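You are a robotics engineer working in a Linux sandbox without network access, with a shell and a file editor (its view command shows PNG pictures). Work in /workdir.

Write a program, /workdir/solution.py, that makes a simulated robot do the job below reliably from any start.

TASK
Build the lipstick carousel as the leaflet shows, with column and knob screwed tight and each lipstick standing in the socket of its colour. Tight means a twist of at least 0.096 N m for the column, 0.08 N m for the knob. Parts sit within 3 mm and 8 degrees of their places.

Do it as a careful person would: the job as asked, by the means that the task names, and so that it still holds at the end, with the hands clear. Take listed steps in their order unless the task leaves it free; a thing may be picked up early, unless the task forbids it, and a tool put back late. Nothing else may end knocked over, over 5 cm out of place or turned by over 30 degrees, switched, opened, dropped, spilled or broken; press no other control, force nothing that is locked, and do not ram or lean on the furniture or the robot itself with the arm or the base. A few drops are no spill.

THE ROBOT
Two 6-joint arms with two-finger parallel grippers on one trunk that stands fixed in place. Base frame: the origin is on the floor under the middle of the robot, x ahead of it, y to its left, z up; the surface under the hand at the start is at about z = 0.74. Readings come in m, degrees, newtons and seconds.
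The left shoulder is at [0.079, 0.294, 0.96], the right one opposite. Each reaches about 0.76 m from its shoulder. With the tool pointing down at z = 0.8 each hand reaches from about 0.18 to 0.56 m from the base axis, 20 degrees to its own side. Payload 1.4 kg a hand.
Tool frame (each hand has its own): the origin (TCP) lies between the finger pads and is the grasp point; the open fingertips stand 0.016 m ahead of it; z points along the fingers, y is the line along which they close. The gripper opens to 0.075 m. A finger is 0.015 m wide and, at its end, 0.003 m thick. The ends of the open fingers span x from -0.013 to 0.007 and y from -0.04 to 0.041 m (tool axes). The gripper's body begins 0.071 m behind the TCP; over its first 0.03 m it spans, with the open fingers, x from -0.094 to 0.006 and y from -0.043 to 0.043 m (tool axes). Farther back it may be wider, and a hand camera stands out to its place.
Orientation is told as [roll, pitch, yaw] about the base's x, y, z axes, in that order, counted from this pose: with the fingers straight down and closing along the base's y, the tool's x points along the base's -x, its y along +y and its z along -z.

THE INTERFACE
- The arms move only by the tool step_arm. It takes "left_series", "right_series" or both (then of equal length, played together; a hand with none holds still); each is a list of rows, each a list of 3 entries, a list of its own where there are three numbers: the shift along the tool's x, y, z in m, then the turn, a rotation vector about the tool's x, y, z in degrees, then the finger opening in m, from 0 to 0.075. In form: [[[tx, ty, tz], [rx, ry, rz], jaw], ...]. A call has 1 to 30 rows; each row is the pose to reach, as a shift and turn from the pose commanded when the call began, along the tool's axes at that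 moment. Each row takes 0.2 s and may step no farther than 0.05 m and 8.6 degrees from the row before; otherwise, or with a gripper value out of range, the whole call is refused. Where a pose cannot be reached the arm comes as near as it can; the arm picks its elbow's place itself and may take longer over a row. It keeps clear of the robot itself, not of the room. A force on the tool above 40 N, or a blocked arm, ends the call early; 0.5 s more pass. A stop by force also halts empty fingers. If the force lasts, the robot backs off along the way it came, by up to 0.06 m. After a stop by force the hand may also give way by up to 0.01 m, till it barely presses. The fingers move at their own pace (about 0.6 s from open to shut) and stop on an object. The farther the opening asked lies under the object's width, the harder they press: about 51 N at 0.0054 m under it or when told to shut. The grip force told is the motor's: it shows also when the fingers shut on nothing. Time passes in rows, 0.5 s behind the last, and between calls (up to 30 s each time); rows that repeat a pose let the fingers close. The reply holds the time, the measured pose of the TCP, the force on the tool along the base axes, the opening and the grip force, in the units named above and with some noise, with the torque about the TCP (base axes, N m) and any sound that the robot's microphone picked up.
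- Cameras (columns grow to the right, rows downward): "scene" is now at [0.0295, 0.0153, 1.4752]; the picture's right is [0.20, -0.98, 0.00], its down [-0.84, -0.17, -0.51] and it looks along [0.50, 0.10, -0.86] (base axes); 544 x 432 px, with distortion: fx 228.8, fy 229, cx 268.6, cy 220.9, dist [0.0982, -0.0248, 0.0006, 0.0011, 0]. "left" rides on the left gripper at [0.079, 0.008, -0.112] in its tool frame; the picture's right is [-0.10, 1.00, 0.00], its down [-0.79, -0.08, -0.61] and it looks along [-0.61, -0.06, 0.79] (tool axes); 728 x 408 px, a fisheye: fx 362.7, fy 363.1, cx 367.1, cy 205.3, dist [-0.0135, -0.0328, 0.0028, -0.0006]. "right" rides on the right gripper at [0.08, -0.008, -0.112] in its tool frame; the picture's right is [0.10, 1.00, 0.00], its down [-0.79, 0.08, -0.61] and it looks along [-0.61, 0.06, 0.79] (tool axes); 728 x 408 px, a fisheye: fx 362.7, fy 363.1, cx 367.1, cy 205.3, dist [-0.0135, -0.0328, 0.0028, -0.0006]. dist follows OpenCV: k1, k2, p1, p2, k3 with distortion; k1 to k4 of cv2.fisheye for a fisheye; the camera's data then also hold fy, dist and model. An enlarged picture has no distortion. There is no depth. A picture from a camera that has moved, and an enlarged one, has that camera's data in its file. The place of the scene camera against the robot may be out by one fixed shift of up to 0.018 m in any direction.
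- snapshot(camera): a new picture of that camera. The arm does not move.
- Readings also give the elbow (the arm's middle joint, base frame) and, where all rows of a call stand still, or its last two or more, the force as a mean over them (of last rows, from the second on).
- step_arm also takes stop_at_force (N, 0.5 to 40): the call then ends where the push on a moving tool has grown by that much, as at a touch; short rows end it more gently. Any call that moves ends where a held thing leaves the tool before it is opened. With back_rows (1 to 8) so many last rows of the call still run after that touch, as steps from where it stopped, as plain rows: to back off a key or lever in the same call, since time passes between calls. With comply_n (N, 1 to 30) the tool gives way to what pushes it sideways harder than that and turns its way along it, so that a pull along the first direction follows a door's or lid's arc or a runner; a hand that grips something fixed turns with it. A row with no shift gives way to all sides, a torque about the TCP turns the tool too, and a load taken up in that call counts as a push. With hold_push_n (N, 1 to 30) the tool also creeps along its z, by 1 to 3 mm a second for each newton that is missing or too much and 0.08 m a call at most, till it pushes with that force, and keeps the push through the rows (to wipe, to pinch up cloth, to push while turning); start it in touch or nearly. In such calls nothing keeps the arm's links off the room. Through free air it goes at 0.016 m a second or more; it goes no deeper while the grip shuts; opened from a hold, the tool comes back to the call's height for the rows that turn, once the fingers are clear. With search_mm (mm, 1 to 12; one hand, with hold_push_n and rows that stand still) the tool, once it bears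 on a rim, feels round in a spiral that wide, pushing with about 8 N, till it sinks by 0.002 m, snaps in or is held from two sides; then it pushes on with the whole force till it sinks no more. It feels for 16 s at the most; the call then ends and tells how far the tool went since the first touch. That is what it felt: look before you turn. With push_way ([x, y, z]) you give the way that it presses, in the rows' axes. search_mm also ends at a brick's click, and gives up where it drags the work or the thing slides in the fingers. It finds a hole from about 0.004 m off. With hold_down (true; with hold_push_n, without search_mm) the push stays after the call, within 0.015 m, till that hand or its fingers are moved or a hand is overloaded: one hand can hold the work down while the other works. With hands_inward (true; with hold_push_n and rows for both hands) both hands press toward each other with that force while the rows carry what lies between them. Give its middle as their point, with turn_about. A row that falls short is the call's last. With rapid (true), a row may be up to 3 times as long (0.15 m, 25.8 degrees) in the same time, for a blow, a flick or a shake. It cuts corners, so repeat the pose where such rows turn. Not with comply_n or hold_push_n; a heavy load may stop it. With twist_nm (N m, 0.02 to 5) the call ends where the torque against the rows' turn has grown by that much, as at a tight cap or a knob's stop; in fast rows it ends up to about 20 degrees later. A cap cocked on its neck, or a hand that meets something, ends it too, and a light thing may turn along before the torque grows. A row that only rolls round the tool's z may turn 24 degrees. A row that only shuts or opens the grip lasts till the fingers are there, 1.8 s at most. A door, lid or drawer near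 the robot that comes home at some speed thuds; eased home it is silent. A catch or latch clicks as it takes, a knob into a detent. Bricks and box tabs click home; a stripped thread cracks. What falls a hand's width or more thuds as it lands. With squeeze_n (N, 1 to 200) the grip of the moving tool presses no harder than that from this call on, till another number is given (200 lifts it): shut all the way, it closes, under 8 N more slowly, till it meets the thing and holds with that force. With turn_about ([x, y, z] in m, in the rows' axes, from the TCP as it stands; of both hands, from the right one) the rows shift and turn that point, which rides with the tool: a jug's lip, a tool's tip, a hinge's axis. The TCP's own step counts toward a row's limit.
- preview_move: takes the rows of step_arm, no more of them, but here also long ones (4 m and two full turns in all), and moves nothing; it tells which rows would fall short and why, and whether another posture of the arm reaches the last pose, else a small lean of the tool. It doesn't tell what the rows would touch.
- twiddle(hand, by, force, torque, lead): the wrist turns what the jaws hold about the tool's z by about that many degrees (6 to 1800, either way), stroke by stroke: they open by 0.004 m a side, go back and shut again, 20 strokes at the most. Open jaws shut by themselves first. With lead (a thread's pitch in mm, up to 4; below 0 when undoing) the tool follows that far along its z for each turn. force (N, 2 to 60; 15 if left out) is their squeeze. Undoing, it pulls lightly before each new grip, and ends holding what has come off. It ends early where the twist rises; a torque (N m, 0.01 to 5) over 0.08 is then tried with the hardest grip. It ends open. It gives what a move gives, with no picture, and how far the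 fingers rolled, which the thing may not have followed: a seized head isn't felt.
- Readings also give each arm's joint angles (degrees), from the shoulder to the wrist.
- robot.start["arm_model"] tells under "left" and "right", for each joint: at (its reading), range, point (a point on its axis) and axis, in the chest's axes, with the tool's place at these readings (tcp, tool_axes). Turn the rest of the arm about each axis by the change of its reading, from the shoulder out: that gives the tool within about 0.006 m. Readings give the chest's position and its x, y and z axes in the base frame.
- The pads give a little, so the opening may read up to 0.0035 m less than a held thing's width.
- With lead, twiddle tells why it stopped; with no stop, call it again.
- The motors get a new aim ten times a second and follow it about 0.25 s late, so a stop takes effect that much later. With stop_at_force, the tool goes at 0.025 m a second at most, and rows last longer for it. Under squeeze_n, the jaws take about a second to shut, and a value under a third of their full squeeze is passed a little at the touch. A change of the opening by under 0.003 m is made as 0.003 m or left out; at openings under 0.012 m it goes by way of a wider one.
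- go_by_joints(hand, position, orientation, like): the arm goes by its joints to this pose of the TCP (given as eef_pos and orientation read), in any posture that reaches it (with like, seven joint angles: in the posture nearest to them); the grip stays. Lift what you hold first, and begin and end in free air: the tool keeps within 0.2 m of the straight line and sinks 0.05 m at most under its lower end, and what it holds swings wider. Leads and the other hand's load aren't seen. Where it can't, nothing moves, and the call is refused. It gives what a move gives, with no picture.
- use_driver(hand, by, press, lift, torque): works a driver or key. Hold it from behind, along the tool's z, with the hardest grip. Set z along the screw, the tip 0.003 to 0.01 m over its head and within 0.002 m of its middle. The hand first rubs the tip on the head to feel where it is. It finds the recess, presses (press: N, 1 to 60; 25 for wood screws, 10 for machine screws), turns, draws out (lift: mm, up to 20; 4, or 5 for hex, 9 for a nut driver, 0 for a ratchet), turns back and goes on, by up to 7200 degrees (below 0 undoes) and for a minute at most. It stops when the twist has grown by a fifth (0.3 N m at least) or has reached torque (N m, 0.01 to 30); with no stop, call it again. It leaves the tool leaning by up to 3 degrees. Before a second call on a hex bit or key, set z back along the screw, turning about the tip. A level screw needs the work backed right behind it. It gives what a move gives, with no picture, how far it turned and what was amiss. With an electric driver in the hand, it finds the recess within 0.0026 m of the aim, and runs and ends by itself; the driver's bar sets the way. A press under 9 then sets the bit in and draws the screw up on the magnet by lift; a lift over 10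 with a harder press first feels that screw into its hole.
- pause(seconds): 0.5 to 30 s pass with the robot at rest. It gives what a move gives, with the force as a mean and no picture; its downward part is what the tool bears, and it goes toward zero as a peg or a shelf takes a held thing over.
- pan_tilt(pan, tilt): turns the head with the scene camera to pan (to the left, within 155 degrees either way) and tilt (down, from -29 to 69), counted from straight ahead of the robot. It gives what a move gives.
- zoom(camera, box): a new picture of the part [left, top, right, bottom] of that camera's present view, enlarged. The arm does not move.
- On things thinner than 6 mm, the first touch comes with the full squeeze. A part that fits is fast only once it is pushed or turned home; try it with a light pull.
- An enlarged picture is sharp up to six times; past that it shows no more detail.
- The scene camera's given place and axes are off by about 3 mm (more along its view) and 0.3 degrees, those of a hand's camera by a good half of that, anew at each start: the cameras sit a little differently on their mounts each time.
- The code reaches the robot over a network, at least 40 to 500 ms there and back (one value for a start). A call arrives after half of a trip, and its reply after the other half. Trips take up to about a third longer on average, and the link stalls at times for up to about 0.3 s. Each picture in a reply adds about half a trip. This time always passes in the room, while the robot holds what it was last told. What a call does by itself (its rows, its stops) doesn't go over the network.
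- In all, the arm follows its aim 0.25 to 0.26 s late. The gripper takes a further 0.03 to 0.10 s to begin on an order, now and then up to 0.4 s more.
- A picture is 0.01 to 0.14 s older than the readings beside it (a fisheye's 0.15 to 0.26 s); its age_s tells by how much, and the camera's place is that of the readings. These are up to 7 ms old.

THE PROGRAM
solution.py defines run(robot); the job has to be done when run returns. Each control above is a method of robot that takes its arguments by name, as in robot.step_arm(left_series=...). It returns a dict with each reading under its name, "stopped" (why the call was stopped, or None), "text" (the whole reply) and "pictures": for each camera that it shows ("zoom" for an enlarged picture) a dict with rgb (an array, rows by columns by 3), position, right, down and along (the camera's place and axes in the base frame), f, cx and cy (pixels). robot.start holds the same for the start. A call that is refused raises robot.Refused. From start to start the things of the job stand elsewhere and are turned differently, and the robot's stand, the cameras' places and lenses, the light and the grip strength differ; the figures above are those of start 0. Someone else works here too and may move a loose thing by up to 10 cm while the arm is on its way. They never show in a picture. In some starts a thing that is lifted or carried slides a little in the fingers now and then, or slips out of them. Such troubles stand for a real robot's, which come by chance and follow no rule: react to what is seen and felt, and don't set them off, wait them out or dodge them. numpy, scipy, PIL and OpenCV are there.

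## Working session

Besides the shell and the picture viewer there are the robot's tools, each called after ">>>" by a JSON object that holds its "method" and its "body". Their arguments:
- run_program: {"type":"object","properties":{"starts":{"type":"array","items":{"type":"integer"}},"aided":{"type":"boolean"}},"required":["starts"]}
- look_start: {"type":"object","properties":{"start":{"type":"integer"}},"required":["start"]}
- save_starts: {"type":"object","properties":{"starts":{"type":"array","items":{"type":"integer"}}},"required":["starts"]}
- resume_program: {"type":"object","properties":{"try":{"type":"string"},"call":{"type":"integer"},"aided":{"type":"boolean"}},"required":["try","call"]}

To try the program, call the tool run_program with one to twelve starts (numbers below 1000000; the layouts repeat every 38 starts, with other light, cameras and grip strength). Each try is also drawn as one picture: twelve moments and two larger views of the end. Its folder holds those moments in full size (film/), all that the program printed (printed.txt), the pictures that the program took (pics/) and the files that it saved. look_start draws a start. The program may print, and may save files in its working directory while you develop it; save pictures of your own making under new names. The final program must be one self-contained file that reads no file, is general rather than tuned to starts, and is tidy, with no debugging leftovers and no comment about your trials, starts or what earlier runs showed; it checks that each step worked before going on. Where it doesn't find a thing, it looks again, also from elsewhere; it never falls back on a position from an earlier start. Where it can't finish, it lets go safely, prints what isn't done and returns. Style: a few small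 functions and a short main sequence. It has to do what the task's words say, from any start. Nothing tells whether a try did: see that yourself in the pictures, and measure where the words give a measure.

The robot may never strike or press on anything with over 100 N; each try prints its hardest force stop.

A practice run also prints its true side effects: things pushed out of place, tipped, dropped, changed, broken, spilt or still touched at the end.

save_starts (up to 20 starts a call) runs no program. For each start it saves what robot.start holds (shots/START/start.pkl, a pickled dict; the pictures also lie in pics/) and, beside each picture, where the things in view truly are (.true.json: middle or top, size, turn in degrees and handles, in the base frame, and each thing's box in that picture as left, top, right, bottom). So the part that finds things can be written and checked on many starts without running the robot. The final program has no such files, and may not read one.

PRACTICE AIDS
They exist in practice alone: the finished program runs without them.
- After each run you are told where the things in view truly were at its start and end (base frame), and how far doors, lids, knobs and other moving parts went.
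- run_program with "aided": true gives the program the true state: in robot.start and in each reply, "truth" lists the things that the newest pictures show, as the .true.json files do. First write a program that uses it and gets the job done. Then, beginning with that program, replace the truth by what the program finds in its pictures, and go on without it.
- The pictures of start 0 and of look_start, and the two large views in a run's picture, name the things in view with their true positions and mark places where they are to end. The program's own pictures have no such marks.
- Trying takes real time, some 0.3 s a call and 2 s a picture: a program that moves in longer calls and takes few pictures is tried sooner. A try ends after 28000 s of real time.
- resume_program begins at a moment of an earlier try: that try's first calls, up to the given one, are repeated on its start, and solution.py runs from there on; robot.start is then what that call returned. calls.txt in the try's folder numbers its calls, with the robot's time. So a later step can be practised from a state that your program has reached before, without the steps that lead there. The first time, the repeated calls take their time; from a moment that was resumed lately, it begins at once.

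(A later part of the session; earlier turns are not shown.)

```bash
cd /workdir; cat tools/devrun.py tools/build.py tools/xall.py tools/x12.py tools/off.py tools/sum.py tools/mock.py tools/ed.py
```

```text
# ---- development harness
import pickle, time, os, sys, traceback, json
np.set_printoptions(linewidth=200,suppress=True,precision=2)
LOG=open('log.txt','w')
def log(*a): print(*a,file=LOG,flush=True)
class Spy:
    def __init__(s,r): s.r=r; s.start=r.start; s.Refused=r.Refused; s.n=0; s.hist=[]; s.clock=0; s.pics=0; s.last=None
    def __getattr__(s,n):
        f=getattr(s.r,n)
        def g(**kw):
            r=f(**kw); s.n+=1; s.clock=r.get('clock',s.clock); s.last=r
            if n in('snapshot','zoom'): s.seen=r.get('truth'); s.pics+=1; s.hist.append(s.seen)
            if r.get('stopped'): log('   stopped',s.n,r['stopped'][11:].replace('the torque grew by the amount asked','torque')[:70].split(';')[0])
            return r
        return g
KINDS={k.name:k for k in [FOOT,RING,LOWER_TIER,UPPER_TIER,DIVIDER,COLUMN,KNOB]+LIPSTICKS}
class Pk(pickle.Pickler):
    def persistent_id(s,o):
        if isinstance(o,Kind): return o.name
        if isinstance(o,Spy): return 'robot'
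        if o is LEAFLET: return 'LEAFLET'
        if o is UNKNOWN_LEAFLET: return 'UNKNOWN_LEAFLET'
def checkpoint(bench,name,views=0):
    v=bench.views; bench.views=[dict(vars(w),maps={},arm=bench.arms.index(w.arm),rgb=cv2.imencode('.png',w.rgb)[1],masked=cv2.imencode('.png',w.masked)[1]) for w in v[len(v)-min(views,len(v)):]]
    st=dict(vars(bench),seen=getattr(bench.robot,'seen',None)); st['arms']=[dict(vars(a),calibration=vars(a.calibration),part=a.part and bench.parts.index(a.part),reply=None) for a in bench.arms]; st['parts']=[vars(p) for p in bench.parts]; st['n']=bench.robot.n
    with open(f'cp_{name}.pkl','wb') as f: Pk(f).dump(st)
    bench.views=v
def restore(robot,path):
    class U(pickle.Unpickler):
        def persistent_load(s,i): return robot if i=='robot' else KINDS.get(i) or globals()[i]
    st=U(open(path,'rb')).load(); b=Bench.__new__(Bench); robot.n=st.pop('n')
    def mk(c,d): o=c.__new__(c); o.__dict__.update(d); return o
    st['parts']=[mk(Part,d) for d in st['parts']]
    st['arms']=[mk(Arm,dict({'lag':np.zeros(6)}|d,calibration=mk(Calibration,d['calibration']),part=None if d['part'] is None else st['parts'][d['part']])) for d in st['arms']]
    if len(st['parts'])<15: st['parts'].append(Part(FOOT,'built',np.eye(4)))
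    st['views']=[mk(View,dict(d,arm=st['arms'][d['arm']],rgb=cv2.imdecode(d['rgb'],-1),masked=cv2.imdecode(d['masked'],-1))) for d in st['views']]
    robot.seen=st.pop('seen',None); st.setdefault('sockets',{}); b.__dict__.update(st); return b
def true_board(robot):
    o=[o for o in robot.start['truth'] if o['name']=='carousel foot'][0]
    return shift(*o['centre'][:2],.752)@spin(Z,(o['yaw']+90)*DEG)
def vs_truth(bench,kind,T):
    """estimate minus truth (mm), tilt est/true"""
    c=(T@kind.middle)[:3,3]; L=[o for o in (getattr(bench.robot,'seen',None) or []) if o['name'] in kind.name]
    if not L: return None
    Bi=inv(bench.TB); o=min(L,key=lambda o:norm(carry(Bi,o['centre'])-c))
    return ((c-carry(Bi,o['centre']))/MM).round(1).tolist(),round(float(np.degrees(np.arccos(np.clip(T[2,2],-1,1)))),1),o['tilt']
def keep(view,name): checkpoint(B,f'v{name}',1)
U=np.repeat([1/DEG,1/MM],3)
def r1(v,n=1): return str(np.round(v,n).tolist()).replace(' ','')
def tr(robot,*names): return ' '.join(f"{o['name'][-6:]}{r1(carry(inv(B.TB),o['centre'])/MM,0)}y{o['yaw']:.0f}t{o['tilt']}" for o in getattr(robot,'seen',None) or [] if any(n in o['name'] for n in names))
def tilt(T): return round(np.degrees(np.arccos(np.clip(-T[2,2],-1,1))))
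B=None
def hook(name,before=None,after=None):
    f=globals()[name]
    @functools.wraps(f)
    def g(*a,**k):
        c=before and before(*a,**k)
        try: r=f(*a,**k)
        except Trouble as e:
            if not getattr(e,'told',0): e.told=1; log(f' !! {name} call {B.robot.n}: {e}')
            raise
        after and after(r,c,*a,**k); return r
    globals()[name]=g
def trace(bench):
    global B; B=bench; R=bench.robot
    if 'truth' in R.start and not hasattr(bench,'TB'): bench.TB=true_board(R)
    F=lambda f:f'{f.share:.2f}/{f.total}'
    def begin(b,step,*p):
        if step is not make_room or p[0].kind is UPPER_TIER: checkpoint(b,str(R.n))
        if step is not make_room: log(f'## {b.step} {step.__name__} {p and p[0].kind.name} call {R.n} t {R.clock:.0f}')
    hook('insist',begin)
    hook('make_room',lambda b,p:(R.n,),lambda r,c,b,p:R.n>c[0] and log('   made room',p.kind.name))
    hook('find_lost',lambda b:[p for p in b.parts if p.state=='lost'],lambda r,c,b:c and log(f' found call {R.n}',[(p.kind.name[:6],p.state[0],p.pose is not None and r1(p.middle/MM,0),p.pose is not None and 180-tilt(p.pose),int(p.flat)) for p in c]))
    hook('take',lambda b,p,m:log(f' take {p.kind.name} {m.arm.side} call {R.n} merit {m.merit:.1f} w {m.grip["width"]/MM:.0f} at {r1(m.grip["tool"][:3,3]/MM,0)} tilts {tilt(m.start@m.grip["tool"])} {tilt(m.goal@m.grip["tool"])} from {r1(m.start[:3,3]/MM,0)} to {r1(m.goal[:3,3]/MM,0)} {180-tilt(m.goal)}'))
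    hook('pinch',None,lambda r,c,arm,s:abs(arm.width-arm.span+.001)>.0012 and log(f'   pinch {arm.width/MM:.1f}'))
    hook('see_grip',lambda b,a,v:(a.held,keep(v,R.n)),lambda f,c,b,a,v:log('   grip',r1(gap(c[0],a.held)*U),F(last[a.part.kind]),'' if v.located else 'UNLOCATED',vs_truth(B,a.part.kind,a.held) or ''))
    last={}
    hook('track',None,lambda f,c,k,*a:last.update({k:f}))
    dabs=[]
    hook('touch_down',None,lambda r,c,a,t,d:dabs.append(round(r/MM,1)))
    hook('feel_in',lambda a,*x:(dabs.clear(),a.grip),lambda r,c,a,m,d,w:log('   dabs',r1(dabs),r1(gap(a.tool@inv(c[1]),a.held)[3:]/MM)))
    hook('turn',None,lambda r,c,a,w,s,p,**k:k and (r or log('   firm no stop')))
    hook('see_part',lambda b,p,v,*a:(p.pose,checkpoint(b,f'v{R.n}',len(v))),lambda r,c,b,p,v,*a:log('   part',r1(gap(c[0],p.pose)*U),f'{r:.2f}/{len(v)*100}','' if v[-1].located else 'UNLOCATED',vs_truth(B,p.kind,p.pose) or ''))
    def fc(r,c,b,v):
        p=max(c,key=lambda p:p.middle[2]); d=gap(c[p],p.pose)*U
        if last[p.kind].total and(not r or norm(d)>1.5 or last[p.kind].share<.55): log('   carousel',r,r1(d[2:5]),F(last[p.kind]),r1(p.pose[:2,3]/MM),tr(R,'foot'))
    hook('follow_carousel',lambda b,v:{p:p.pose for p in b.parts if p.state=='built' and p.kind in(FOOT,LOWER_TIER,UPPER_TIER)},fc)
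    for n in('slip_in','tip_in'): hook(n,None,lambda r,c,a,g,d:r or log('   enter',r,r1(gap(HERE,inv(g)@a.held)*U),a.force))
    hook('let_go',lambda a:a.part and log('   let go',r1(gap(a.part.pose,a.held)*U),a.force))
    hook('best_stroke',None,lambda r,c,b,p:log(f' stroke {r[0].side} {7.5*(len(r[2])-1)} deg at {r1(r[1]["tool"][:3,3]/MM,0)} tilt {tilt(r[1]["tool"])}'))
    hook('screw',lambda b,p:log('   before',tr(R,p.kind.name)),lambda r,c,b,p:log('   screwed',tr(R,'foot','column','knob','tier')))
    hook('read_collars',None,lambda r,c,b:log('   sockets',{k.colour:int(norm(SOCKETS*MM-v,axis=1).argmin()) for k,v in b.sockets.items()}))
    hook('search',lambda b,s:checkpoint(b,f's{R.n}',24))
    told=set(); look=Bench.look; pic=Arm.picture
    def look2(b,arm):
        was=[p for p in b.parts if p.state=='loose']; v=look(b,arm)
        for p in was:
            if p.state=='lost': log(f' !! call {R.n} gone: {p.kind.name}',vs_truth(b,p.kind,p.pose)); keep(v,R.n)
        if all(p.pose is not None for p in b.parts):
            for o in getattr(R,'seen',None) or []:
                c=carry(inv(b.TB),o['centre']); L=[((arm.held if arm.part is p else p.pose)@p.kind.middle)[:3,3] for p in b.parts if o['name'] in p.kind.name]
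                key=(o['name'],*np.round(c/(6*MM)))
                if L and min(norm(c-m) for m in L)>4*MM and key not in told: told.add(key); log(f'   TRUTH call {R.n} {o["name"]} at {r1(c/MM,0)} t{o["tilt"]} off {min(norm(c-m) for m in L)/MM:.0f}')
        return v
    def pic2(a):
        n,T=R.n,a.tool; v=pic(a)
        if R.n>n+2: log(f'   creep call {n}',R.n-n-1,r1(gap(T,a.tool)*U))
        return v
    Bench.look=look2; Arm.picture=pic2
    for n in('put','set_down','build_in','free_hands','best_detour'): hook(n)
def verdict(b):
    if not b.robot.seen: return ''
    L=max(b.robot.hist[-4:],key=len); Bi=inv(b.TB); by=lambda n:[(carry(Bi,o['centre'])/MM,o) for o in L if o['name']==n]
    col=by('column')[0][0]; bad=[]
    for n,r,z,k in(('lower tier',0,39,1),('upper tier',0,118,1),('column',0,99,1),('knob',0,145,1),('divider',45,59,4),('lipstick',42,147,5)):
        if len(by(n))!=k: bad.append(f'{len(by(n))} {n}')
        for c,o in by(n):
            if abs(norm((c-col)[:2])-r)>2 or abs(c[2]-z)>1.2 or o['tilt']>3: bad.append(f"{n} {r1(c-col*[1,1,0],0)} t{o['tilt']}")
    return f"{bad or 'OK'} foot {r1(col[:2],0)}"
def carry_on(bench,skip=0,stop=99):
    trace(bench); steps=[(globals()[s.__name__],*p) for s,*p in steps_for(bench)]
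    try:
        if not skip and not hasattr(bench,'placed'): bench.find_own_place(); bench.placed=1
        for k,s in enumerate(steps):
            if skip<=k<stop: bench.step=k; insist(bench,*s)
        log('## DONE',bench.robot.n,bench.robot.clock); print('done',verdict(bench))
    except Trouble as e: print('trouble',bench.step,e)
    except Exception: log(traceback.format_exc()); print('CRASH',traceback.format_exc()[-300:])
    checkpoint(bench,'end')
    with contextlib.suppress(Trouble):
        free_hands(bench)
        for arm in bench.arms: bench.park(arm)
import glob,sys,os
os.chdir('/workdir')
parts=[open(f).read().strip('\n') for f in sorted(glob.glob('src/[0-9]*.py'))]
code='\n\n\n'.join(parts)+'\n'
open('tools/core.py','w').write(code)
compile(code,'core.py','exec')
if len(sys.argv)>1:
    if sys.argv[1]=='final': open('solution.py','w').write(code)
    else: open('solution.py','w').write(code+'\n\n'+open('tools/devrun.py').read()+'\n'+open(sys.argv[1]).read())
print(len(code.splitlines()),'lines')
def run(robot):
    carry_on(Bench(Spy(robot)))
def run(robot):
    robot=Spy(robot); bench=restore(robot,'/workdir/runs/025_start3/cp_105.pkl'); carry_on(bench,12,20)
# offline access to checkpoints
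import os,sys
sys.path.insert(0,'/workdir/tools')
from core import *
os.makedirs('/tmp/w',exist_ok=True); os.chdir('/tmp/w')
exec(open('/workdir/tools/devrun.py').read())
class Dummy: pass
# compact anomalies of runs: sum.py prefix...
import sys,glob,re,ast
for pre in sys.argv[1:]:
  for d in sorted(glob.glob(f'/workdir/runs/{pre}*')):
    try: L=open(d+'/log.txt').read().splitlines()
    except OSError: continue
    print('==',d.split('/')[-1],L[-1][:40] if L else '', '|', sum(l.startswith(' take') for l in L),'takes', open(d+'/printed.txt').read().strip()[-150:])
    step=''; shown=None; take=''
    for l in L:
        if l.startswith('##'): step=' '.join(l.split()[1:-2]); continue
        if l.startswith(' take'): take=l
        odd=l.startswith(' !!') or 'TRUTH' in l or 'creep' in l or 'enter False' in l or 'pinch' in l or 'firm no' in l or (l.startswith('   dabs') and l.split()[1].count(',')>2) or 'Error' in l or 'made room' in l or ('stopped' in l and 'torque' not in l) or (l.startswith(' found') and step)
        m=re.search(r'(grip|part) .*? ([\d.]+)/(\d+).*\((\[.*\]), ([\d.]+), (\d+)\)',l)
        if m:
            e=ast.literal_eval(m[4]); m=[m[0],m[1],m[2],m[3],m[4],m[5],m[6]]; odd|=max(map(abs,e))>2.9 or abs(float(m[5])-int(m[6]))%180>3.5 and abs(abs(float(m[5])-int(m[6]))-180)>3.5 or (float(m[2])<.45 and int(m[3])>20)
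        if 'carousel False' in l and not re.search(r'/\d\d? ',l): odd=True
        if odd:
            if shown!=step: print(' #',step); shown=step
            print(re.sub(r'\.0\b','',l.replace('UNLOCATED','U').replace(', ',','))[:170])
from dev import *
class Mock:
    """Ideal kinematics, no pictures."""
    def __init__(s,st):
        s.start=pickle.load(open(f'/workdir/shots/{st}/start.pkl','rb')); s.T={h:readpose(s.start,h) for h in ('left','right')}; s.w={'left':.075,'right':.075}; s.t=0
    def reply(s):
        r=dict(stopped=None,clock=s.t,text='')
        for h,T in s.T.items():
            r[h+'_eef_pos']=T[:3,3].tolist(); r[h+'_orientation']=Rotation.from_matrix(T[:3,:3]@R0).as_euler('xyz',degrees=True).tolist(); r[h+'_gripper_width']=s.w[h]
        return r
    def step_arm(s,**kw):
        for h in s.T:
            rows=kw.get(h+'_series')
            if rows:
                s.T[h]=s.T[h]@pose(np.radians(rows[-1][1]),rows[-1][0]); s.w[h]=rows[-1][2]; s.t+=0.2*len(rows)+0.8
        return s.reply()
def bench(st):
    b=Bench.__new__(Bench); b.find_own_place=lambda:None; b.__init__(Mock(st)); [a.follow([a.q,HOME]) for a in b.arms]; b.stand_at(inv(cam.board(st)))
    for a in b.arms: a.calibration=Calibration(a.shoulder)
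    def look(arm):
        v=type('V',(),dict(place=arm.tool@arm.mount,located=True)); b.views=b.views[-23:]+[v]; return v
    b.look=look
    return b
def layout(st):
    b=bench(st); leaf,res=pickle.load(open(f'/workdir/view/found{st}.pkl','rb')); b.leaflet=(LEAFLET,leaf); tp=true_parts(st); b.unknown=[]
    for n,T in res:
        p=Part(KINDS[n]); p.pose=T.copy(); p.rests=True
        c=min([q[1] for q in tp if q[0] in n],key=lambda c:norm(c-p.middle))
        if norm(c-p.middle)>.003: p.pose[:3,3]+=c-p.middle
        b.parts.append(p)
    return b
def sub(p,a,b):
    p='/workdir/'+p; s=open(p).read(); assert s.count(a)==1,(p,a,s.count(a)); open(p,'w').write(s.replace(a,b))
def span(p,a,b,new):
    p='/workdir/'+p; s=open(p).read(); i=s.index(a); j=s.index(b,i) if b else len(s); open(p,'w').write(s[:i]+new+s[j:])
```

```bash
cd /workdir; head -c 1500 runs/028_start4/calls.txt; echo; tail -n 3 runs/028_start4/calls.txt | cut -c1-300; for s in 025_start0 025_start1 028_start4; do wc -l runs/$s/calls.txt; ls runs/$s/pics | wc -l; ls -l --time-style=full-iso runs/$s | sort -k6,7 | sed -n '2p;$p'; done; cat runs/029_start5/log.txt | head -60
```

```text
1 4.6 s step_arm
2 8.8 s step_arm
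3 14.0 s step_arm
4 15.3 s pause
5 15.5 s snapshot
6 19.6 s step_arm
7 20.9 s pause
8 21.3 s snapshot
9 27.9 s step_arm
10 33.5 s step_arm
11 34.7 s pause
12 35.0 s snapshot
13 41.3 s step_arm
14 42.6 s pause
15 42.9 s snapshot
16 46.8 s step_arm
17 48.1 s pause
18 49.4 s pause
19 49.6 s snapshot
20 53.8 s step_arm
21 55.1 s pause
22 55.4 s snapshot
23 58.6 s step_arm
24 59.9 s pause
25 60.1 s snapshot
26 63.9 s step_arm
27 65.2 s pause
28 65.5 s snapshot
29 68.1 s step_arm
30 69.3 s pause
31 69.6 s snapshot
32 74.2 s step_arm
33 79.0 s step_arm
34 80.3 s pause
35 80.6 s snapshot
36 84.0 s step_arm
37 85.3 s pause
38 85.6 s snapshot
39 88.8 s step_arm
40 90.0 s pause
41 90.3 s snapshot
42 93.4 s step_arm
43 94.7 s pause
44 95.0 s snapshot
45 98.4 s step_arm
46 99.7 s pause
47 100.0 s snapshot
48 131.9 s step_arm
49 136.3 s step_arm
50 137.6 s pause
51 137.9 s snapshot
52 144.5 s step_arm
53 145.8 s pause
54 146.1 s snapshot
55 155.6 s step_arm
56 157.0 s pause
57 157.3 s snapshot
58 166.6 s step_arm
59 167.8 s pause
60 168.1 s snapshot
61 172.6 s step_arm
62 173.9 s pause
63 174.2 s snapshot
64 177.4 s step_arm
65 178.8 s pause
66 179.0 s snapshot
67 183.4 s step_arm
68 184.7 s pause
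69 185.0 s snapshot
70 187.8 s step_arm
71 189.1 s pause
72 189.4 s snapshot
73 195.1 s step_arm
74 199.8 s step_arm
75 201.1 s pause
76 201.4 s snapshot
77 204.9 s step_arm
78 206.2 s pause
79 206.5 s snapshot
80 209.7 s step_arm
81 211.0 s pause
82 211.3 s snap
1261 3101.4 s pause
1262 3101.7 s snapshot
1263 3108.8 s step_arm
610 runs/025_start0/calls.txt
232
-rw-r--r-- 1 agent agent   12881 1970-01-01 00:00:00.000000000 +0000 calls.txt
drwxr-xr-x 2 agent agent    4096 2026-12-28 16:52:39.052032851 +0000 film
758 runs/025_start1/calls.txt
256
-rw-r--r-- 1 agent agent   16142 1970-01-01 00:00:00.000000000 +0000 calls.txt
drwxr-xr-x 2 agent agent    4096 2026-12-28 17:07:01.300064366 +0000 film
1263 runs/028_start4/calls.txt
390
-rw-r--r-- 1 agent agent   26856 1970-01-01 00:00:00.000000000 +0000 calls.txt
drwxr-xr-x 2 agent agent    4096 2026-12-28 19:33:10.020384856 +0000 film
 stroke right 157.5 deg at [-3.0,0.0,17.0] tilt 20
 stroke right 157.5 deg at [-3.0,0.0,15.0] tilt 19
 stroke right 157.5 deg at [-3.0,0.0,15.0] tilt 19
 stroke right 157.5 deg at [-3.0,0.0,15.0] tilt 19
 stroke right 157.5 deg at [-3.0,0.0,15.0] tilt 19
   TRUTH call 396 divider at [45.0,-6.0,59.0] t6 off 6
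   TRUTH call 396 knob at [0.0,1.0,154.0] t0 off 10
q [[41.0,36.0,-16.0,-24.0,18.0,79.0],[43.0,29.0,-4.0,-44.0,-2.0,-5.0],[45.0,36.0,-16.0,-23.0,-18.0,-82.0]]
  settle 42.2 -> 0.8 
15  False | end [-0.2,-0.7,-0.3,1.3,-1.1,-0.1] T[0.15,-0.06,0.04] F[-2.0,-4.0,-0.0] | open [-0.4,-0.6,-0.1,0.8,-0.9,0.7] T[0.0,0.09,0.04] F[2.0,2.0,1.0] | knob[0.0,1.0,153.0]y34t0 l foot[0.0,1.0,33.0]y-91t0
  settle 2.0 -> 1.0 
15  False | end [-0.5,-0.1,-0.1,0.3,-0.7,-0.6] T[0.01,0.0,0.02] F[-1.0,-3.0,1.0] | open [-0.3,-0.1,-0.2,0.4,-0.6,-0.2] T[0.01,0.0,0.02] F[-0.0,-0.0,1.0] | knob[0.0,1.0,153.0]y-123t0 l foot[0.0,1.0,33.0]y-91t0
  settle 2.8 -> 1.0 
15  False | end [-0.6,0.1,-0.2,0.8,-1.4,-2.4] T[-0.07,0.11,0.06] F[3.0,4.0,6.0] | open [-0.3,-0.3,-0.3,0.9,-0.5,-0.9] T[0.05,0.03,0.0] F[-2.0,-2.0,-0.0] | knob[0.0,1.0,152.0]y80t0 l foot[0.0,1.0,33.0]y-91t0
  settle 1.6 -> 0.7 
15  False | end [-0.7,0.1,-0.3,0.3,-1.4,-1.0] T[-0.06,0.13,0.03] F[-0.0,-1.0,0.0] | open [-0.2,-0.2,-0.0,0.5,-1.1,-0.7] T[0.05,-0.01,0.04] F[-2.0,-2.0,-1.0] | knob[0.0,1.0,152.0]y-77t0 l foot[0.0,1.0,33.0]y-91t0
  settle 2.0 -> 0.5 
15  False | end [-0.6,-0.1,-0.5,0.6,-1.1,-0.4] T[-0.09,0.13,0.04] F[-1.0,-2.0,0.0] | open [-0.3,-0.3,-0.2,0.3,-0.5,1.2] T[0.03,0.02,0.02] F[2.0,2.0,0.0] | knob[0.0,1.0,151.0]y126t0 l foot[0.0,1.0,33.0]y-91t0
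  settle 2.8 -> 0.6 
15  False | end [-0.8,-0.1,-0.2,0.5,-2.1,-1.6] T[-0.02,0.08,0.07] F[2.0,2.0,4.0] | open [-0.4,-0.5,-0.0,0.8,-1.3,-0.5] T[0.06,0.03,0.04] F[-2.0,-2.0,-0.0] | knob[0.0,1.0,150.0]y-30t0 l foot[0.0,1.0,33.0]y-91t0
15  False | end [-0.5,-0.5,-0.1,0.0,-1.4,-1.1] T[0.13,-0.03,0.03] F[1.0,1.0,1.0] | open [-0.4,-0.5,-0.1,0.2,-1.0,-0.5] T[0.02,0.02,0.01] F[1.0,-1.0,1.0] | knob[0.0,1.0,150.0]y173t0 l foot[0.0,1.0,33.0]y-91t0
  settle 2.0 -> 0.9 
15  False | end [-0.5,-0.5,-0.2,0.7,-1.3,-1.3] T[0.08,-0.01,0.04] F[-5.0,-5.0,-1.0] | open [-0.4,-0.4,-0.1,0.4,-1.0,-1.4] T[0.03,0.03,0.01] F[0.0,0.0,-0.0] | knob[0.0,1.0,149.0]y17t0 l foot[0.0,1.0,33.0]y-91t0
  settle 2.1 -> 0.7 
15  False | end [-0.6,-0.6,-0.4,0.6,-1.9,-1.4] T[0.15,-0.07,0.05] F[-2.0,-2.0,1.0] | open [-0.3,-0.2,-0.1,-0.4,-1.2,-1.5] T[0.03,0.04,0.01] F[-1.0,-2.0,1.0] | knob[0.0,1.0,148.0]y-140t0 l foot[0.0,1.0,33.0]y-91t0
15  False | end [-0.4,0.1,-0.6,-0.4,-0.3,-1.6] T[-0.06,0.12,0.05] F[-2.0,-2.0,2.0] | open [0.1,-0.2,-0.4,-1.3,-0.5,-0.9] T[0.02,0.0,0.06] F[-2.0,-2.0,-0.0] | knob[0.0,1.0,148.0]y63t0 l foot[0.0,1.0,33.0]y-91t0
  settle 2.4 -> 0.8 
15  False | end [-0.6,-0.6,-0.3,1.3,-1.4,-0.5] T[0.04,-0.04,0.04] F[-2.0,-2.0,0.0] | open [-0.2,-0.2,0.1,0.8,-0.7,-0.9] T[0.04,0.02,0.03] F[-1.0,-2.0,-0.0] | knob[1.0,1.0,147.0]y-94t0 l foot[1.0,1.0,33.0]y-91t0
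  settle 1.8 -> 1.3 
15  False | end [-0.6,0.1,-0.4,-0.0,-1.5,-2.4] T[-0.06,0.11,0.04] F[-1.0,-2.0,2.0] | open [-0.2,-0.3,-0.1,-0.0,-1.2,-0.3] T[0.01,0.02,0.0] F[-0.0,-0.0,-0.0] | knob[1.0,1.0,146.0]y109t0 l foot[1.0,1.0,33.0]y-91t0
15  False | end [-0.3,-0.2,-0.3,-1.2,-0.1,-1.5] T[0.1,0.0,0.04] F[-3.0,-2.0,0.0] | open [-0.3,0.0,-0.0,-1.2,-0.4,-1.6] T[0.03,0.03,0.03] F[-2.0,-2.0,-1.0] | knob[1.0,1.0,146.0]y-48t0 l foot[1.0,1.0,33.0]y-91t0
15  False | end [-0.3,-0.3,-1.1,-0.1,-0.8,-1.3] T[0.06,0.01,0.19] F[-2.0,-1.0,1.0] | open [-0.0,-0.2,-0.6,-0.7,-0.5,-1.8] T[0.03,0.01,0.04] F[-2.0,-2.0,-1.0] | knob[1.0,1.0,145.0]y-169t0 l foot[1.0,1.0,33.0]y-91t0
  settle 2.0 -> 0.7 
15  False | end [-0.1,-0.0,-1.2,0.2,-0.4,-0.7] T[-0.01,0.02,0.17] F[2.0,1.0,1.0] | open [-0.2,-0.1,-0.5,-0.4,0.4,-0.9] T[0.01,0.01,0.02] F[-2.0,-2.0,-0.0] | knob[1.0,1.0,145.0]y-169t0 l foot[1.0,1.0,33.0]y-92t0
  settle 2.7 -> 0.9 
15  False | end [-0.2,-0.1,-1.1,0.7,-0.8,-1.0] T[-0.1,0.1,0.14] F[3.0,6.0,3.0] | open [-0.1,-0.2,-0.7,0.8,-0.4,-0.8] T[0.02,0.03,0.07] F[-1.0,-2.0,0.0] | knob[1.0,1.0,145.0]y-169t0 l foot[1.0,1.0,33.0]y-92t0
  settle 2.7 -> 0.8 
15  False | end [-0.2,0.2,-0.9,-1.8,-1.0,-1.2] T[0.04,0.04,0.17] F[3.0,3.0,2.0] | open [0.2,-0.2,-0.2,-0.3,0.4,0.0] T[-0.02,0.02,0.02] F[2.0,1.0,0.0] | knob[1.0,1.0,145.0]y-170t0 l foot[1.0,1.0,33.0]y-92t0
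  settle 2.9 -> 0.5 
15  False | end [0.1,-0.2,-0.9,0.7,0.1,-1.7] T[0.03,0.0,0.18] F[1.0,2.0,3.0] | open [0.0,-0.3,-0.4,0.3,0.5,-2.0] T[-0.03,0.02,0.06] F[-1.0,-2.0,-0.0] | knob[1.0,1.0,145.0]y-170t0 l foot[1.0,1.0,33.0]y-92t0
22  False | end [-0.4,0.1,-1.3,0.5,-1.2,-2.1] T[-0.04,0.06,0.26] F[3.0,1.0,5.0] | open [-0.0,-0.1,-0.3,0.7,-0.7,-0.8] T[0.02,0.0,0.03] F[-0.0,-1.0,0.0] | knob[1.0,1.0,145.0]y-170t0 l foot[1.0,1.0,33.0]y-92t0
35  False | end [0.1,0.2,-2.5,0.2,0.5,-2.7] T[-0.02,0.18,0.4] F[-1.0,-2.0,5.0] | open [-0.0,0.2,-0.4,0.2,0.2,-0.3] T[-0.02,0.01,0.04] F[-0.0,0.0,1.0] | knob[1.0,1.0,145.0]y-170t0 l foot[1.0,1.0,33.0]y-92t0
50  False | end [-0.1,1.0,-3.2,-0.2,-0.3,-2.8] T[-0.06,-0.01,0.62] F[2.0,-0.0,7.0] | open [0.1,-0.3,-0.3,0.8,-0.3,-0.3] T[0.01,0.03,0.07] F[-1.0,-2.0,1.0] | knob[1.0,1.0,145.0]y-173t0 l foot[1.0,1.0,33.0]y-95t0
  settle 1.5 -> 0.6 
35 {'twist_nm': 0.1} False | end [0.1,0.2,-2.4,-0.9,0.7,-2.4] T[0.06,0.02,0.38] F[-2.0,-4.0,2.0] | open [-0.2,-0.2,-0.5,-0.1,-0.1,-0.8] T[-0.03,0.01,0.04] F[1.0,0.0,2.0] | knob[1.0,1.0,145.0]y-173t0 l foot[1.0,1.0,33.0]y-96t0
   stopped 544 row 12 (right hand): torque
35 {'twist_nm': 0.1} True | end [0.0,0.0,0.0,0.0,0.0,0.0] T[-0.02,-0.05,-0.07] F[-1.0,-1.0,1.0] | open [0.0,0.0,0.1,-0.2,0.3,0.3] T[-0.01,-0.05,0.01] F[-0.0,-0.0,1.0] | knob[1.0,1.0,145.0]y-173t0 l foot[1.0,1.0,33.0]y-96t0
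  settle 1.5 -> 0.5 
   stopped 551 row 3 (right hand): torque
35 {'twist_nm': 0.16} True | end [0.0,0.0,0.0,0.0,0.0,0.0] T[-0.02,0.0,0.0] F[-3.0,-3.0,0.0] | open [-0.0,-0.1,0.3,0.2,-0.1,0.2] T[0.0,0.03,0.01] F[1.0,1.0,0.0] | knob[1.0,1.0,145.0]y-173t0 l foot[1.0,1.0,33.0]y-96t0
```

```bash
cd /workdir; sed -n '/## 19/,$p' runs/028_start5/log.txt | cut -c1-190 | head -90
```

```text
## 19 screw knob call 393 t 838
   before knob[0.0,1.0,154.0]y-169t0
 stroke right 157.5 deg at [-4.0,0.0,15.0] tilt 28
   TRUTH call 396 knob at [0.0,1.0,154.0] t0 off 10
   stopped 481 row 5 (right hand): torque
   firm no stop
   firm no stop
   stopped 503 row 3 (right hand): torque
   stopped 512 row 3 (right hand): torque
   firm no stop
   stopped 527 row 3 (right hand): torque
   firm no stop
   stopped 542 row 3 (right hand): torque
   firm no stop
   TRUTH call 553 divider at [46.0,-8.0,59.0] t6 off 5
   TRUTH call 553 divider at [-43.0,15.0,59.0] t6 off 4
   carousel True [-2.9,0.8,0.1] 0.80/310 [1.6,-0.6] l foot[1.0,1.0,33.0]y-94t0
 !! screw call 553: the knob is not tight
   before knob[1.0,1.0,145.0]y-172t0
 stroke left 157.5 deg at [-4.0,0.0,15.0] tilt 28
   carousel True [-0.1,-1.0,1.2] 0.68/288 [0.6,0.6] l foot[1.0,1.0,33.0]y-94t0
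 !! pinch call 573: the fingers did not find the part
   before knob[1.0,1.0,145.0]y-172t0
 stroke left 157.5 deg at [-4.0,0.0,15.0] tilt 28
   TRUTH call 579 bearing ring at [33.0,-4.0,20.0] t0 off 33
   TRUTH call 579 lower tier at [33.0,-3.0,39.0] t0 off 33
   TRUTH call 579 divider at [39.0,-48.0,59.0] t0 off 37
   TRUTH call 579 divider at [-11.0,-12.0,59.0] t6 off 31
   TRUTH call 579 divider at [25.0,41.0,59.0] t6 off 13
   TRUTH call 579 divider at [79.0,0.0,59.0] t6 off 37
   TRUTH call 579 upper tier at [34.0,-3.0,118.0] t0 off 34
   TRUTH call 579 column at [34.0,-3.0,99.0] t0 off 34
   TRUTH call 579 knob at [34.0,-3.0,145.0] t0 off 34
   carousel True [21.7,33.1,-2.9] 0.57/242 [33.8,-2.3] l foot[34.0,-3.0,33.0]y-162t0
   stopped 594 row 3 (left hand): torque
   firm no stop
   stopped 617 row 6 (left hand): torque
   stopped 621 row 4 (left hand): torque
   carousel True [-2.3,-0.2,-1.0] 0.66/299 [33.6,-3.3] l foot[35.0,-3.0,33.0]y-164t0
   screwed r tier[34.0,-3.0,39.0]y-174t0 r tier[35.0,-3.0,118.0]y107t0 column[35.0,-3.0,99.0]y-173t0 knob[35.0,-3.0,145.0]y119t0 l foot[35.0,-3.0,33.0]y-164t0
## 20 read_collars () call 628 t 1415
   sockets {'red': 0, 'orange': 1, 'pink': 2, 'purple': 3, 'brown': 4}
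## 21 build_in red lipstick call 634 t 1426
 take red lipstick right call 634 merit -0.3 w 19 at [-6.0,0.0,68.0] tilts 32 32 from [45.0,-93.0,1.0] to [75.0,10.0,111.0] 0
   part [0.0,-0.0,-0.0,-0.2,-0.0,-0.0] 0.91/100  ([-0.1, -0.0, 0.5], 0.1, 0)
   grip [-0.1,0.3,-0.0,-0.6,-0.2,0.1] 0.83/66  ([-0.8, 0.6, 0.7], 0.3, 0)
   dabs [5.8] [0.3,0.9,-0.0]
   let go [0.1,-0.2,0.2,-0.2,-0.4,1.4] [-0.1 -1.2  1.1]
   part [0.5,0.0,-0.0,-0.2,0.1,-0.0] 0.88/100  ([-1.5, 0.5, -0.0], 0.5, 0)
## 22 build_in orange lipstick call 658 t 1472
 take orange lipstick right call 658 merit -0.6 w 19 at [-9.0,0.0,67.0] tilts 37 37 from [86.0,-70.0,1.0] to [34.0,40.0,111.0] 0
   part [0.0,0.0,0.0,1.1,-1.6,-0.0] 0.70/100  ([-0.6, 0.4, 0.6], 0.1, 3)
   grip [0.0,-1.7,0.0,1.8,0.1,0.2] 0.92/66  ([0.4, 1.5, -0.3], 1.7, 3)
   dabs [7.8] [-0.4,0.7,0.0]
   let go [0.2,0.2,-0.1,-0.4,-0.3,0.9] [2.2 2.7 0.3]
   part [-0.2,-0.3,0.0,0.2,-0.6,0.1] 0.88/100  ([-1.7, -0.4, 0.1], 0.3, 0)
## 23 build_in pink lipstick call 682 t 1515
 take pink lipstick right call 682 merit -3.1 w 19 at [-10.0,0.0,31.0] tilts 16 8 from [100.0,-204.0,0.0] to [-63.0,-194.0,10.0] 90
   creep call 683 2 [-0.0,0.1,0.0,-0.2,0.0,-0.5]
   part [0.3,-0.2,-2.7,-1.6,2.5,-1.1] 0.82/100  ([-1.7, 0.3, 1.4], 84.4, 85)
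   grip [-0.3,-0.1,0.2,-0.0,-0.2,-0.9] 0.73/70  ([-0.4, 1.6, 1.3], 89.4, 90)
   let go [-0.1,0.0,-0.3,-0.4,-0.4,1.3] [-2.2  0.2  7.5]
   part [-0.0,-0.0,-0.9,1.6,-0.7,0.0] 0.81/100  ([0.1, 0.0, 0.0], 90.0, 90)
 take pink lipstick right call 701 merit -0.7 w 19 at [-12.0,0.0,43.0] tilts 34 56 from [-61.0,-195.0,10.0] to [-7.0,10.0,111.0] 0
   part [0.0,0.0,0.4,0.3,-0.1,0.0] 0.79/100  ([0.6, 0.0, 0.0], 90.0, 90)
   grip [-0.5,0.7,-0.1,-0.7,-0.7,0.2] 0.83/64  ([-0.9, -1.0, 0.3], 1.0, 1)
   dabs [7.1] [-1.4,-0.9,0.0]
   let go [0.5,-0.0,-0.0,-0.1,0.1,-0.5] [ 0.4 -0.4  1.9]
   TRUTH call 725 lipstick at [38.0,38.0,147.0] t0 off 4
   carousel True [-2.1,1.2,-0.0] 0.61/205 [35.0,-3.4] l foot[35.0,-3.0,33.0]y-164t0
   part [-0.1,-0.1,0.0,-0.4,0.3,-0.2] 0.72/100  ([-0.8, -0.4, -0.2], 0.1, 0)
## 24 build_in purple lipstick call 725 t 1598
 take purple lipstick left call 725 merit -3.0 w 19 at [11.0,0.0,59.0] tilts 16 16 from [-114.0,-93.0,-3.0] to [-27.0,316.0,10.0] 90
   part [-0.0,-0.0,0.3,-0.0,1.0,0.0] 0.91/100  ([0.2, 0.6, -0.6], 90.0, 90)
 !! take call 730: things have moved
 take purple lipstick right call 730 merit -2.8 w 19 at [11.0,0.0,59.0] tilts 16 16 from [-114.0,-92.0,-3.0] to [-27.0,-256.0,10.0] 90
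   part [-0.0,-0.0,0.0,-0.1,-0.5,0.0] 0.94/100  ([0.2, 0.0, -0.6], 90.0, 90)
   grip [-0.7,-0.3,-0.0,0.2,-0.7,1.0] 0.79/24  ([0.0, -0.5, -0.7], 90.8, 90)
   let go [1.2,0.8,-0.1,-2.2,1.1,4.0] [ 0.5 -7.4 18.6]
 !! call 749 gone: purple lipstick ([26.0, 13.0, 0.0], 90.0, 90)
   TRUTH call 749 lipstick at [-71.0,-238.0,10.0] t90 off 29
   part [0.0,0.0,0.0,0.0,0.0,0.0] 0.00/100  ([26.0, 13.0, 0.0], 90.0, 90)
 !! call 753 gone: purple lipstick ([26.0, 13.0, 0.0], 90.0, 90)
   part [-0.9,-0.2,1.7,-24.1,-13.2,0.7] 0.90/200  ([1.0, -0.7, 0.2], 90.9, 90)
 take purple lipstick right call 753 merit -0.7 w 19 at [-12.0,0.0,42.0] tilts 29 62 from [-51.0,-269.0,11.0] to [9.0,-36.0,111.0] 0
   part [-0.0,-0.0,0.4,-0.7,0.8,0.0] 0.82/100  ([0.1, -0.1, 0.2], 90.9, 90)
   carousel True [-0.5,-0.1,0.0] 0.47/234 [34.9,-3.4] l foot[35.0,-3.0,33.0]y-164t0
   grip [-0.0,0.4,-0.0,-1.0,-0.3,0.6] 0.73/63  ([-1.8, -0.5, -0.3], 0.9, 1)
   dabs [4.6,8.1] [-1.5,1.7,0.0]
   let go [0.3,-0.2,-0.1,-0.4,-0.7,0.8] [0.1 0.6 1.1]
```

```bash
cd /workdir; cat tools/x13.py; sed -n 553,580p runs/028_start5/calls.txt | tr '\n' ';'; echo; sed -n 725,732p runs/028_start5/calls.txt | tr '\n' ';'; ls runs/028_start5 | tr '\n' ' '; ls runs/028_start5/film
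```

```text
def run(robot):
    robot=Spy(robot); bench=restore(robot,'/workdir/runs/028_start5/cp_393.pkl'); trace(bench)
    part=bench.part(KNOB); part.pose=shift(z=-9*MM)@part.pose
    for _ in range(5):
        arm,grip,places=best_stroke(bench,part)
        if arm.side=='left': break
    arm.span, arm.opening = grip["width"], grip["width"] + SPARE
    bench.travel(arm, places[0] @ grip["tool"] @ BACK)
    way = inv(part.pose) @ places @ grip["tool"]
    follow_carousel(bench, bench.look(arm)); way = part.pose @ way
    log('q',r1(arm.joints(way[[0,len(way)//2,-1]])/DEG,0))
    def truth():
        r=robot.snapshot(camera=arm.side); return tr(robot,'knob','foot')
    def st(): return f"{r1(gap(arm.read,arm.aim)*U)} T{r1(arm.reply[arm.side+'_torque'],2)} F{r1(arm.force,0)}"
    def stroke(way,squeeze,press,**kw):
        m=arm.miss(way[0])
        if m>1.5*MM: arm.settle(way[0]); log(f'  settle {m/MM:.1f} -> {arm.miss(way[0])/MM:.1f}',arm.reply['text'][:100] if arm.miss(way[0])>3*MM else '')
        pinch(arm,squeeze); a=st()
        sunk = np.minimum(np.arange(1, len(way) + 1) * 1.5 * MM, press)
        s=arm.drive(shift(z=-sunk)@way,touch=True,**kw); b=st()
        arm.jaws(arm.span+SPARE); c=st()
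        arm.drive(way[np.argmin([arm.miss(tool) for tool in way])::-1])
        log(squeeze,kw or '',s,'| end',b,'| open',c,'|',truth())
    slack=9*MM
    for k in range(17):
        stroke(shift(z=max(slack,0))@way,15,2*MM); slack-=PITCH*(len(way)-1)/48
    slow = np.concatenate([between(a, b, 1, 1.6 * DEG) for a, b in zip(way[:3], way[1:])])
    for sq,kw in ((15,{}),(22,{}),(35,{}),(50,{}),(35,dict(twist_nm=.1)),(35,dict(twist_nm=.1)),(35,dict(twist_nm=.16))):
        stroke(slow,sq,3*MM,**kw)
    let_go(arm)
553 1261.8 s snapshot;554 1268.8 s step_arm;555 1274.7 s step_arm;556 1275.8 s pause;557 1276.0 s snapshot;558 1278.5 s step_arm;559 1280.6 s step_arm;560 1285.8 s step_arm;561 1287.3 s step_arm;562 1292.5 s step_arm;563 1293.8 s step_arm;564 1294.8 s step_arm;565 1295.9 s step_arm;566 1297.0 s step_arm;567 1299.2 s step_arm;568 1301.7 s step_arm;569 1303.1 s step_arm;570 1305.4 s step_arm;571 1306.9 s step_arm;572 1308.0 s step_arm;573 1310.2 s step_arm;574 1312.3 s step_arm;575 1313.7 s step_arm;576 1315.8 s step_arm;577 1317.7 s step_arm;578 1318.9 s pause;579 1319.0 s snapshot;580 1322.7 s step_arm;
725 1597.7 s snapshot;726 1609.8 s step_arm;727 1614.2 s step_arm;728 1618.0 s step_arm;729 1619.2 s pause;730 1619.3 s snapshot;731 1631.7 s step_arm;732 1635.5 s step_arm;calls.txt cp_101.pkl cp_138.pkl cp_15.pkl cp_164.pkl cp_194.pkl cp_219.pkl cp_233.pkl cp_281.pkl cp_347.pkl cp_369.pkl cp_393.pkl cp_50.pkl cp_628.pkl cp_634.pkl cp_658.pkl cp_682.pkl cp_725.pkl cp_77.pkl cp_804.pkl cp_826.pkl cp_end.pkl cp_s111.pkl cp_s46.pkl cp_s853.pkl cp_v101.pkl cp_v115.pkl cp_v123.pkl cp_v138.pkl cp_v141.pkl cp_v149.pkl cp_v164.pkl cp_v167.pkl cp_v175.pkl cp_v194.pkl cp_v197.pkl cp_v204.pkl cp_v219.pkl cp_v233.pkl cp_v236.pkl cp_v245.pkl cp_v252.pkl cp_v256.pkl cp_v265.pkl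 cp_v281.pkl cp_v350.pkl cp_v357.pkl cp_v369.pkl cp_v372.pkl cp_v379.pkl cp_v393.pkl cp_v53.pkl cp_v62.pkl cp_v638.pkl cp_v646.pkl cp_v658.pkl cp_v661.pkl cp_v670.pkl cp_v682.pkl cp_v686.pkl cp_v694.pkl cp_v701.pkl cp_v704.pkl cp_v713.pkl cp_v725.pkl cp_v730.pkl cp_v735.pkl cp_v74.pkl cp_v742.pkl cp_v749.pkl cp_v753.pkl cp_v756.pkl cp_v763.pkl cp_v77.pkl cp_v778.pkl cp_v781.pkl cp_v784.pkl cp_v792.pkl cp_v804.pkl cp_v807.pkl cp_v81.pkl cp_v814.pkl cp_v826.pkl cp_v839.pkl cp_v843.pkl cp_v89.pkl film film.png log.txt pics printed.txt solution.py 00_0s.png
01_49s.png
02_92s.png
03_184s.png
04_288s.png
05_454s.png
06_754s.png
07_932s.png
08_1159s.png
09_1426s.png
10_1757s.png
11_2098s.png
```

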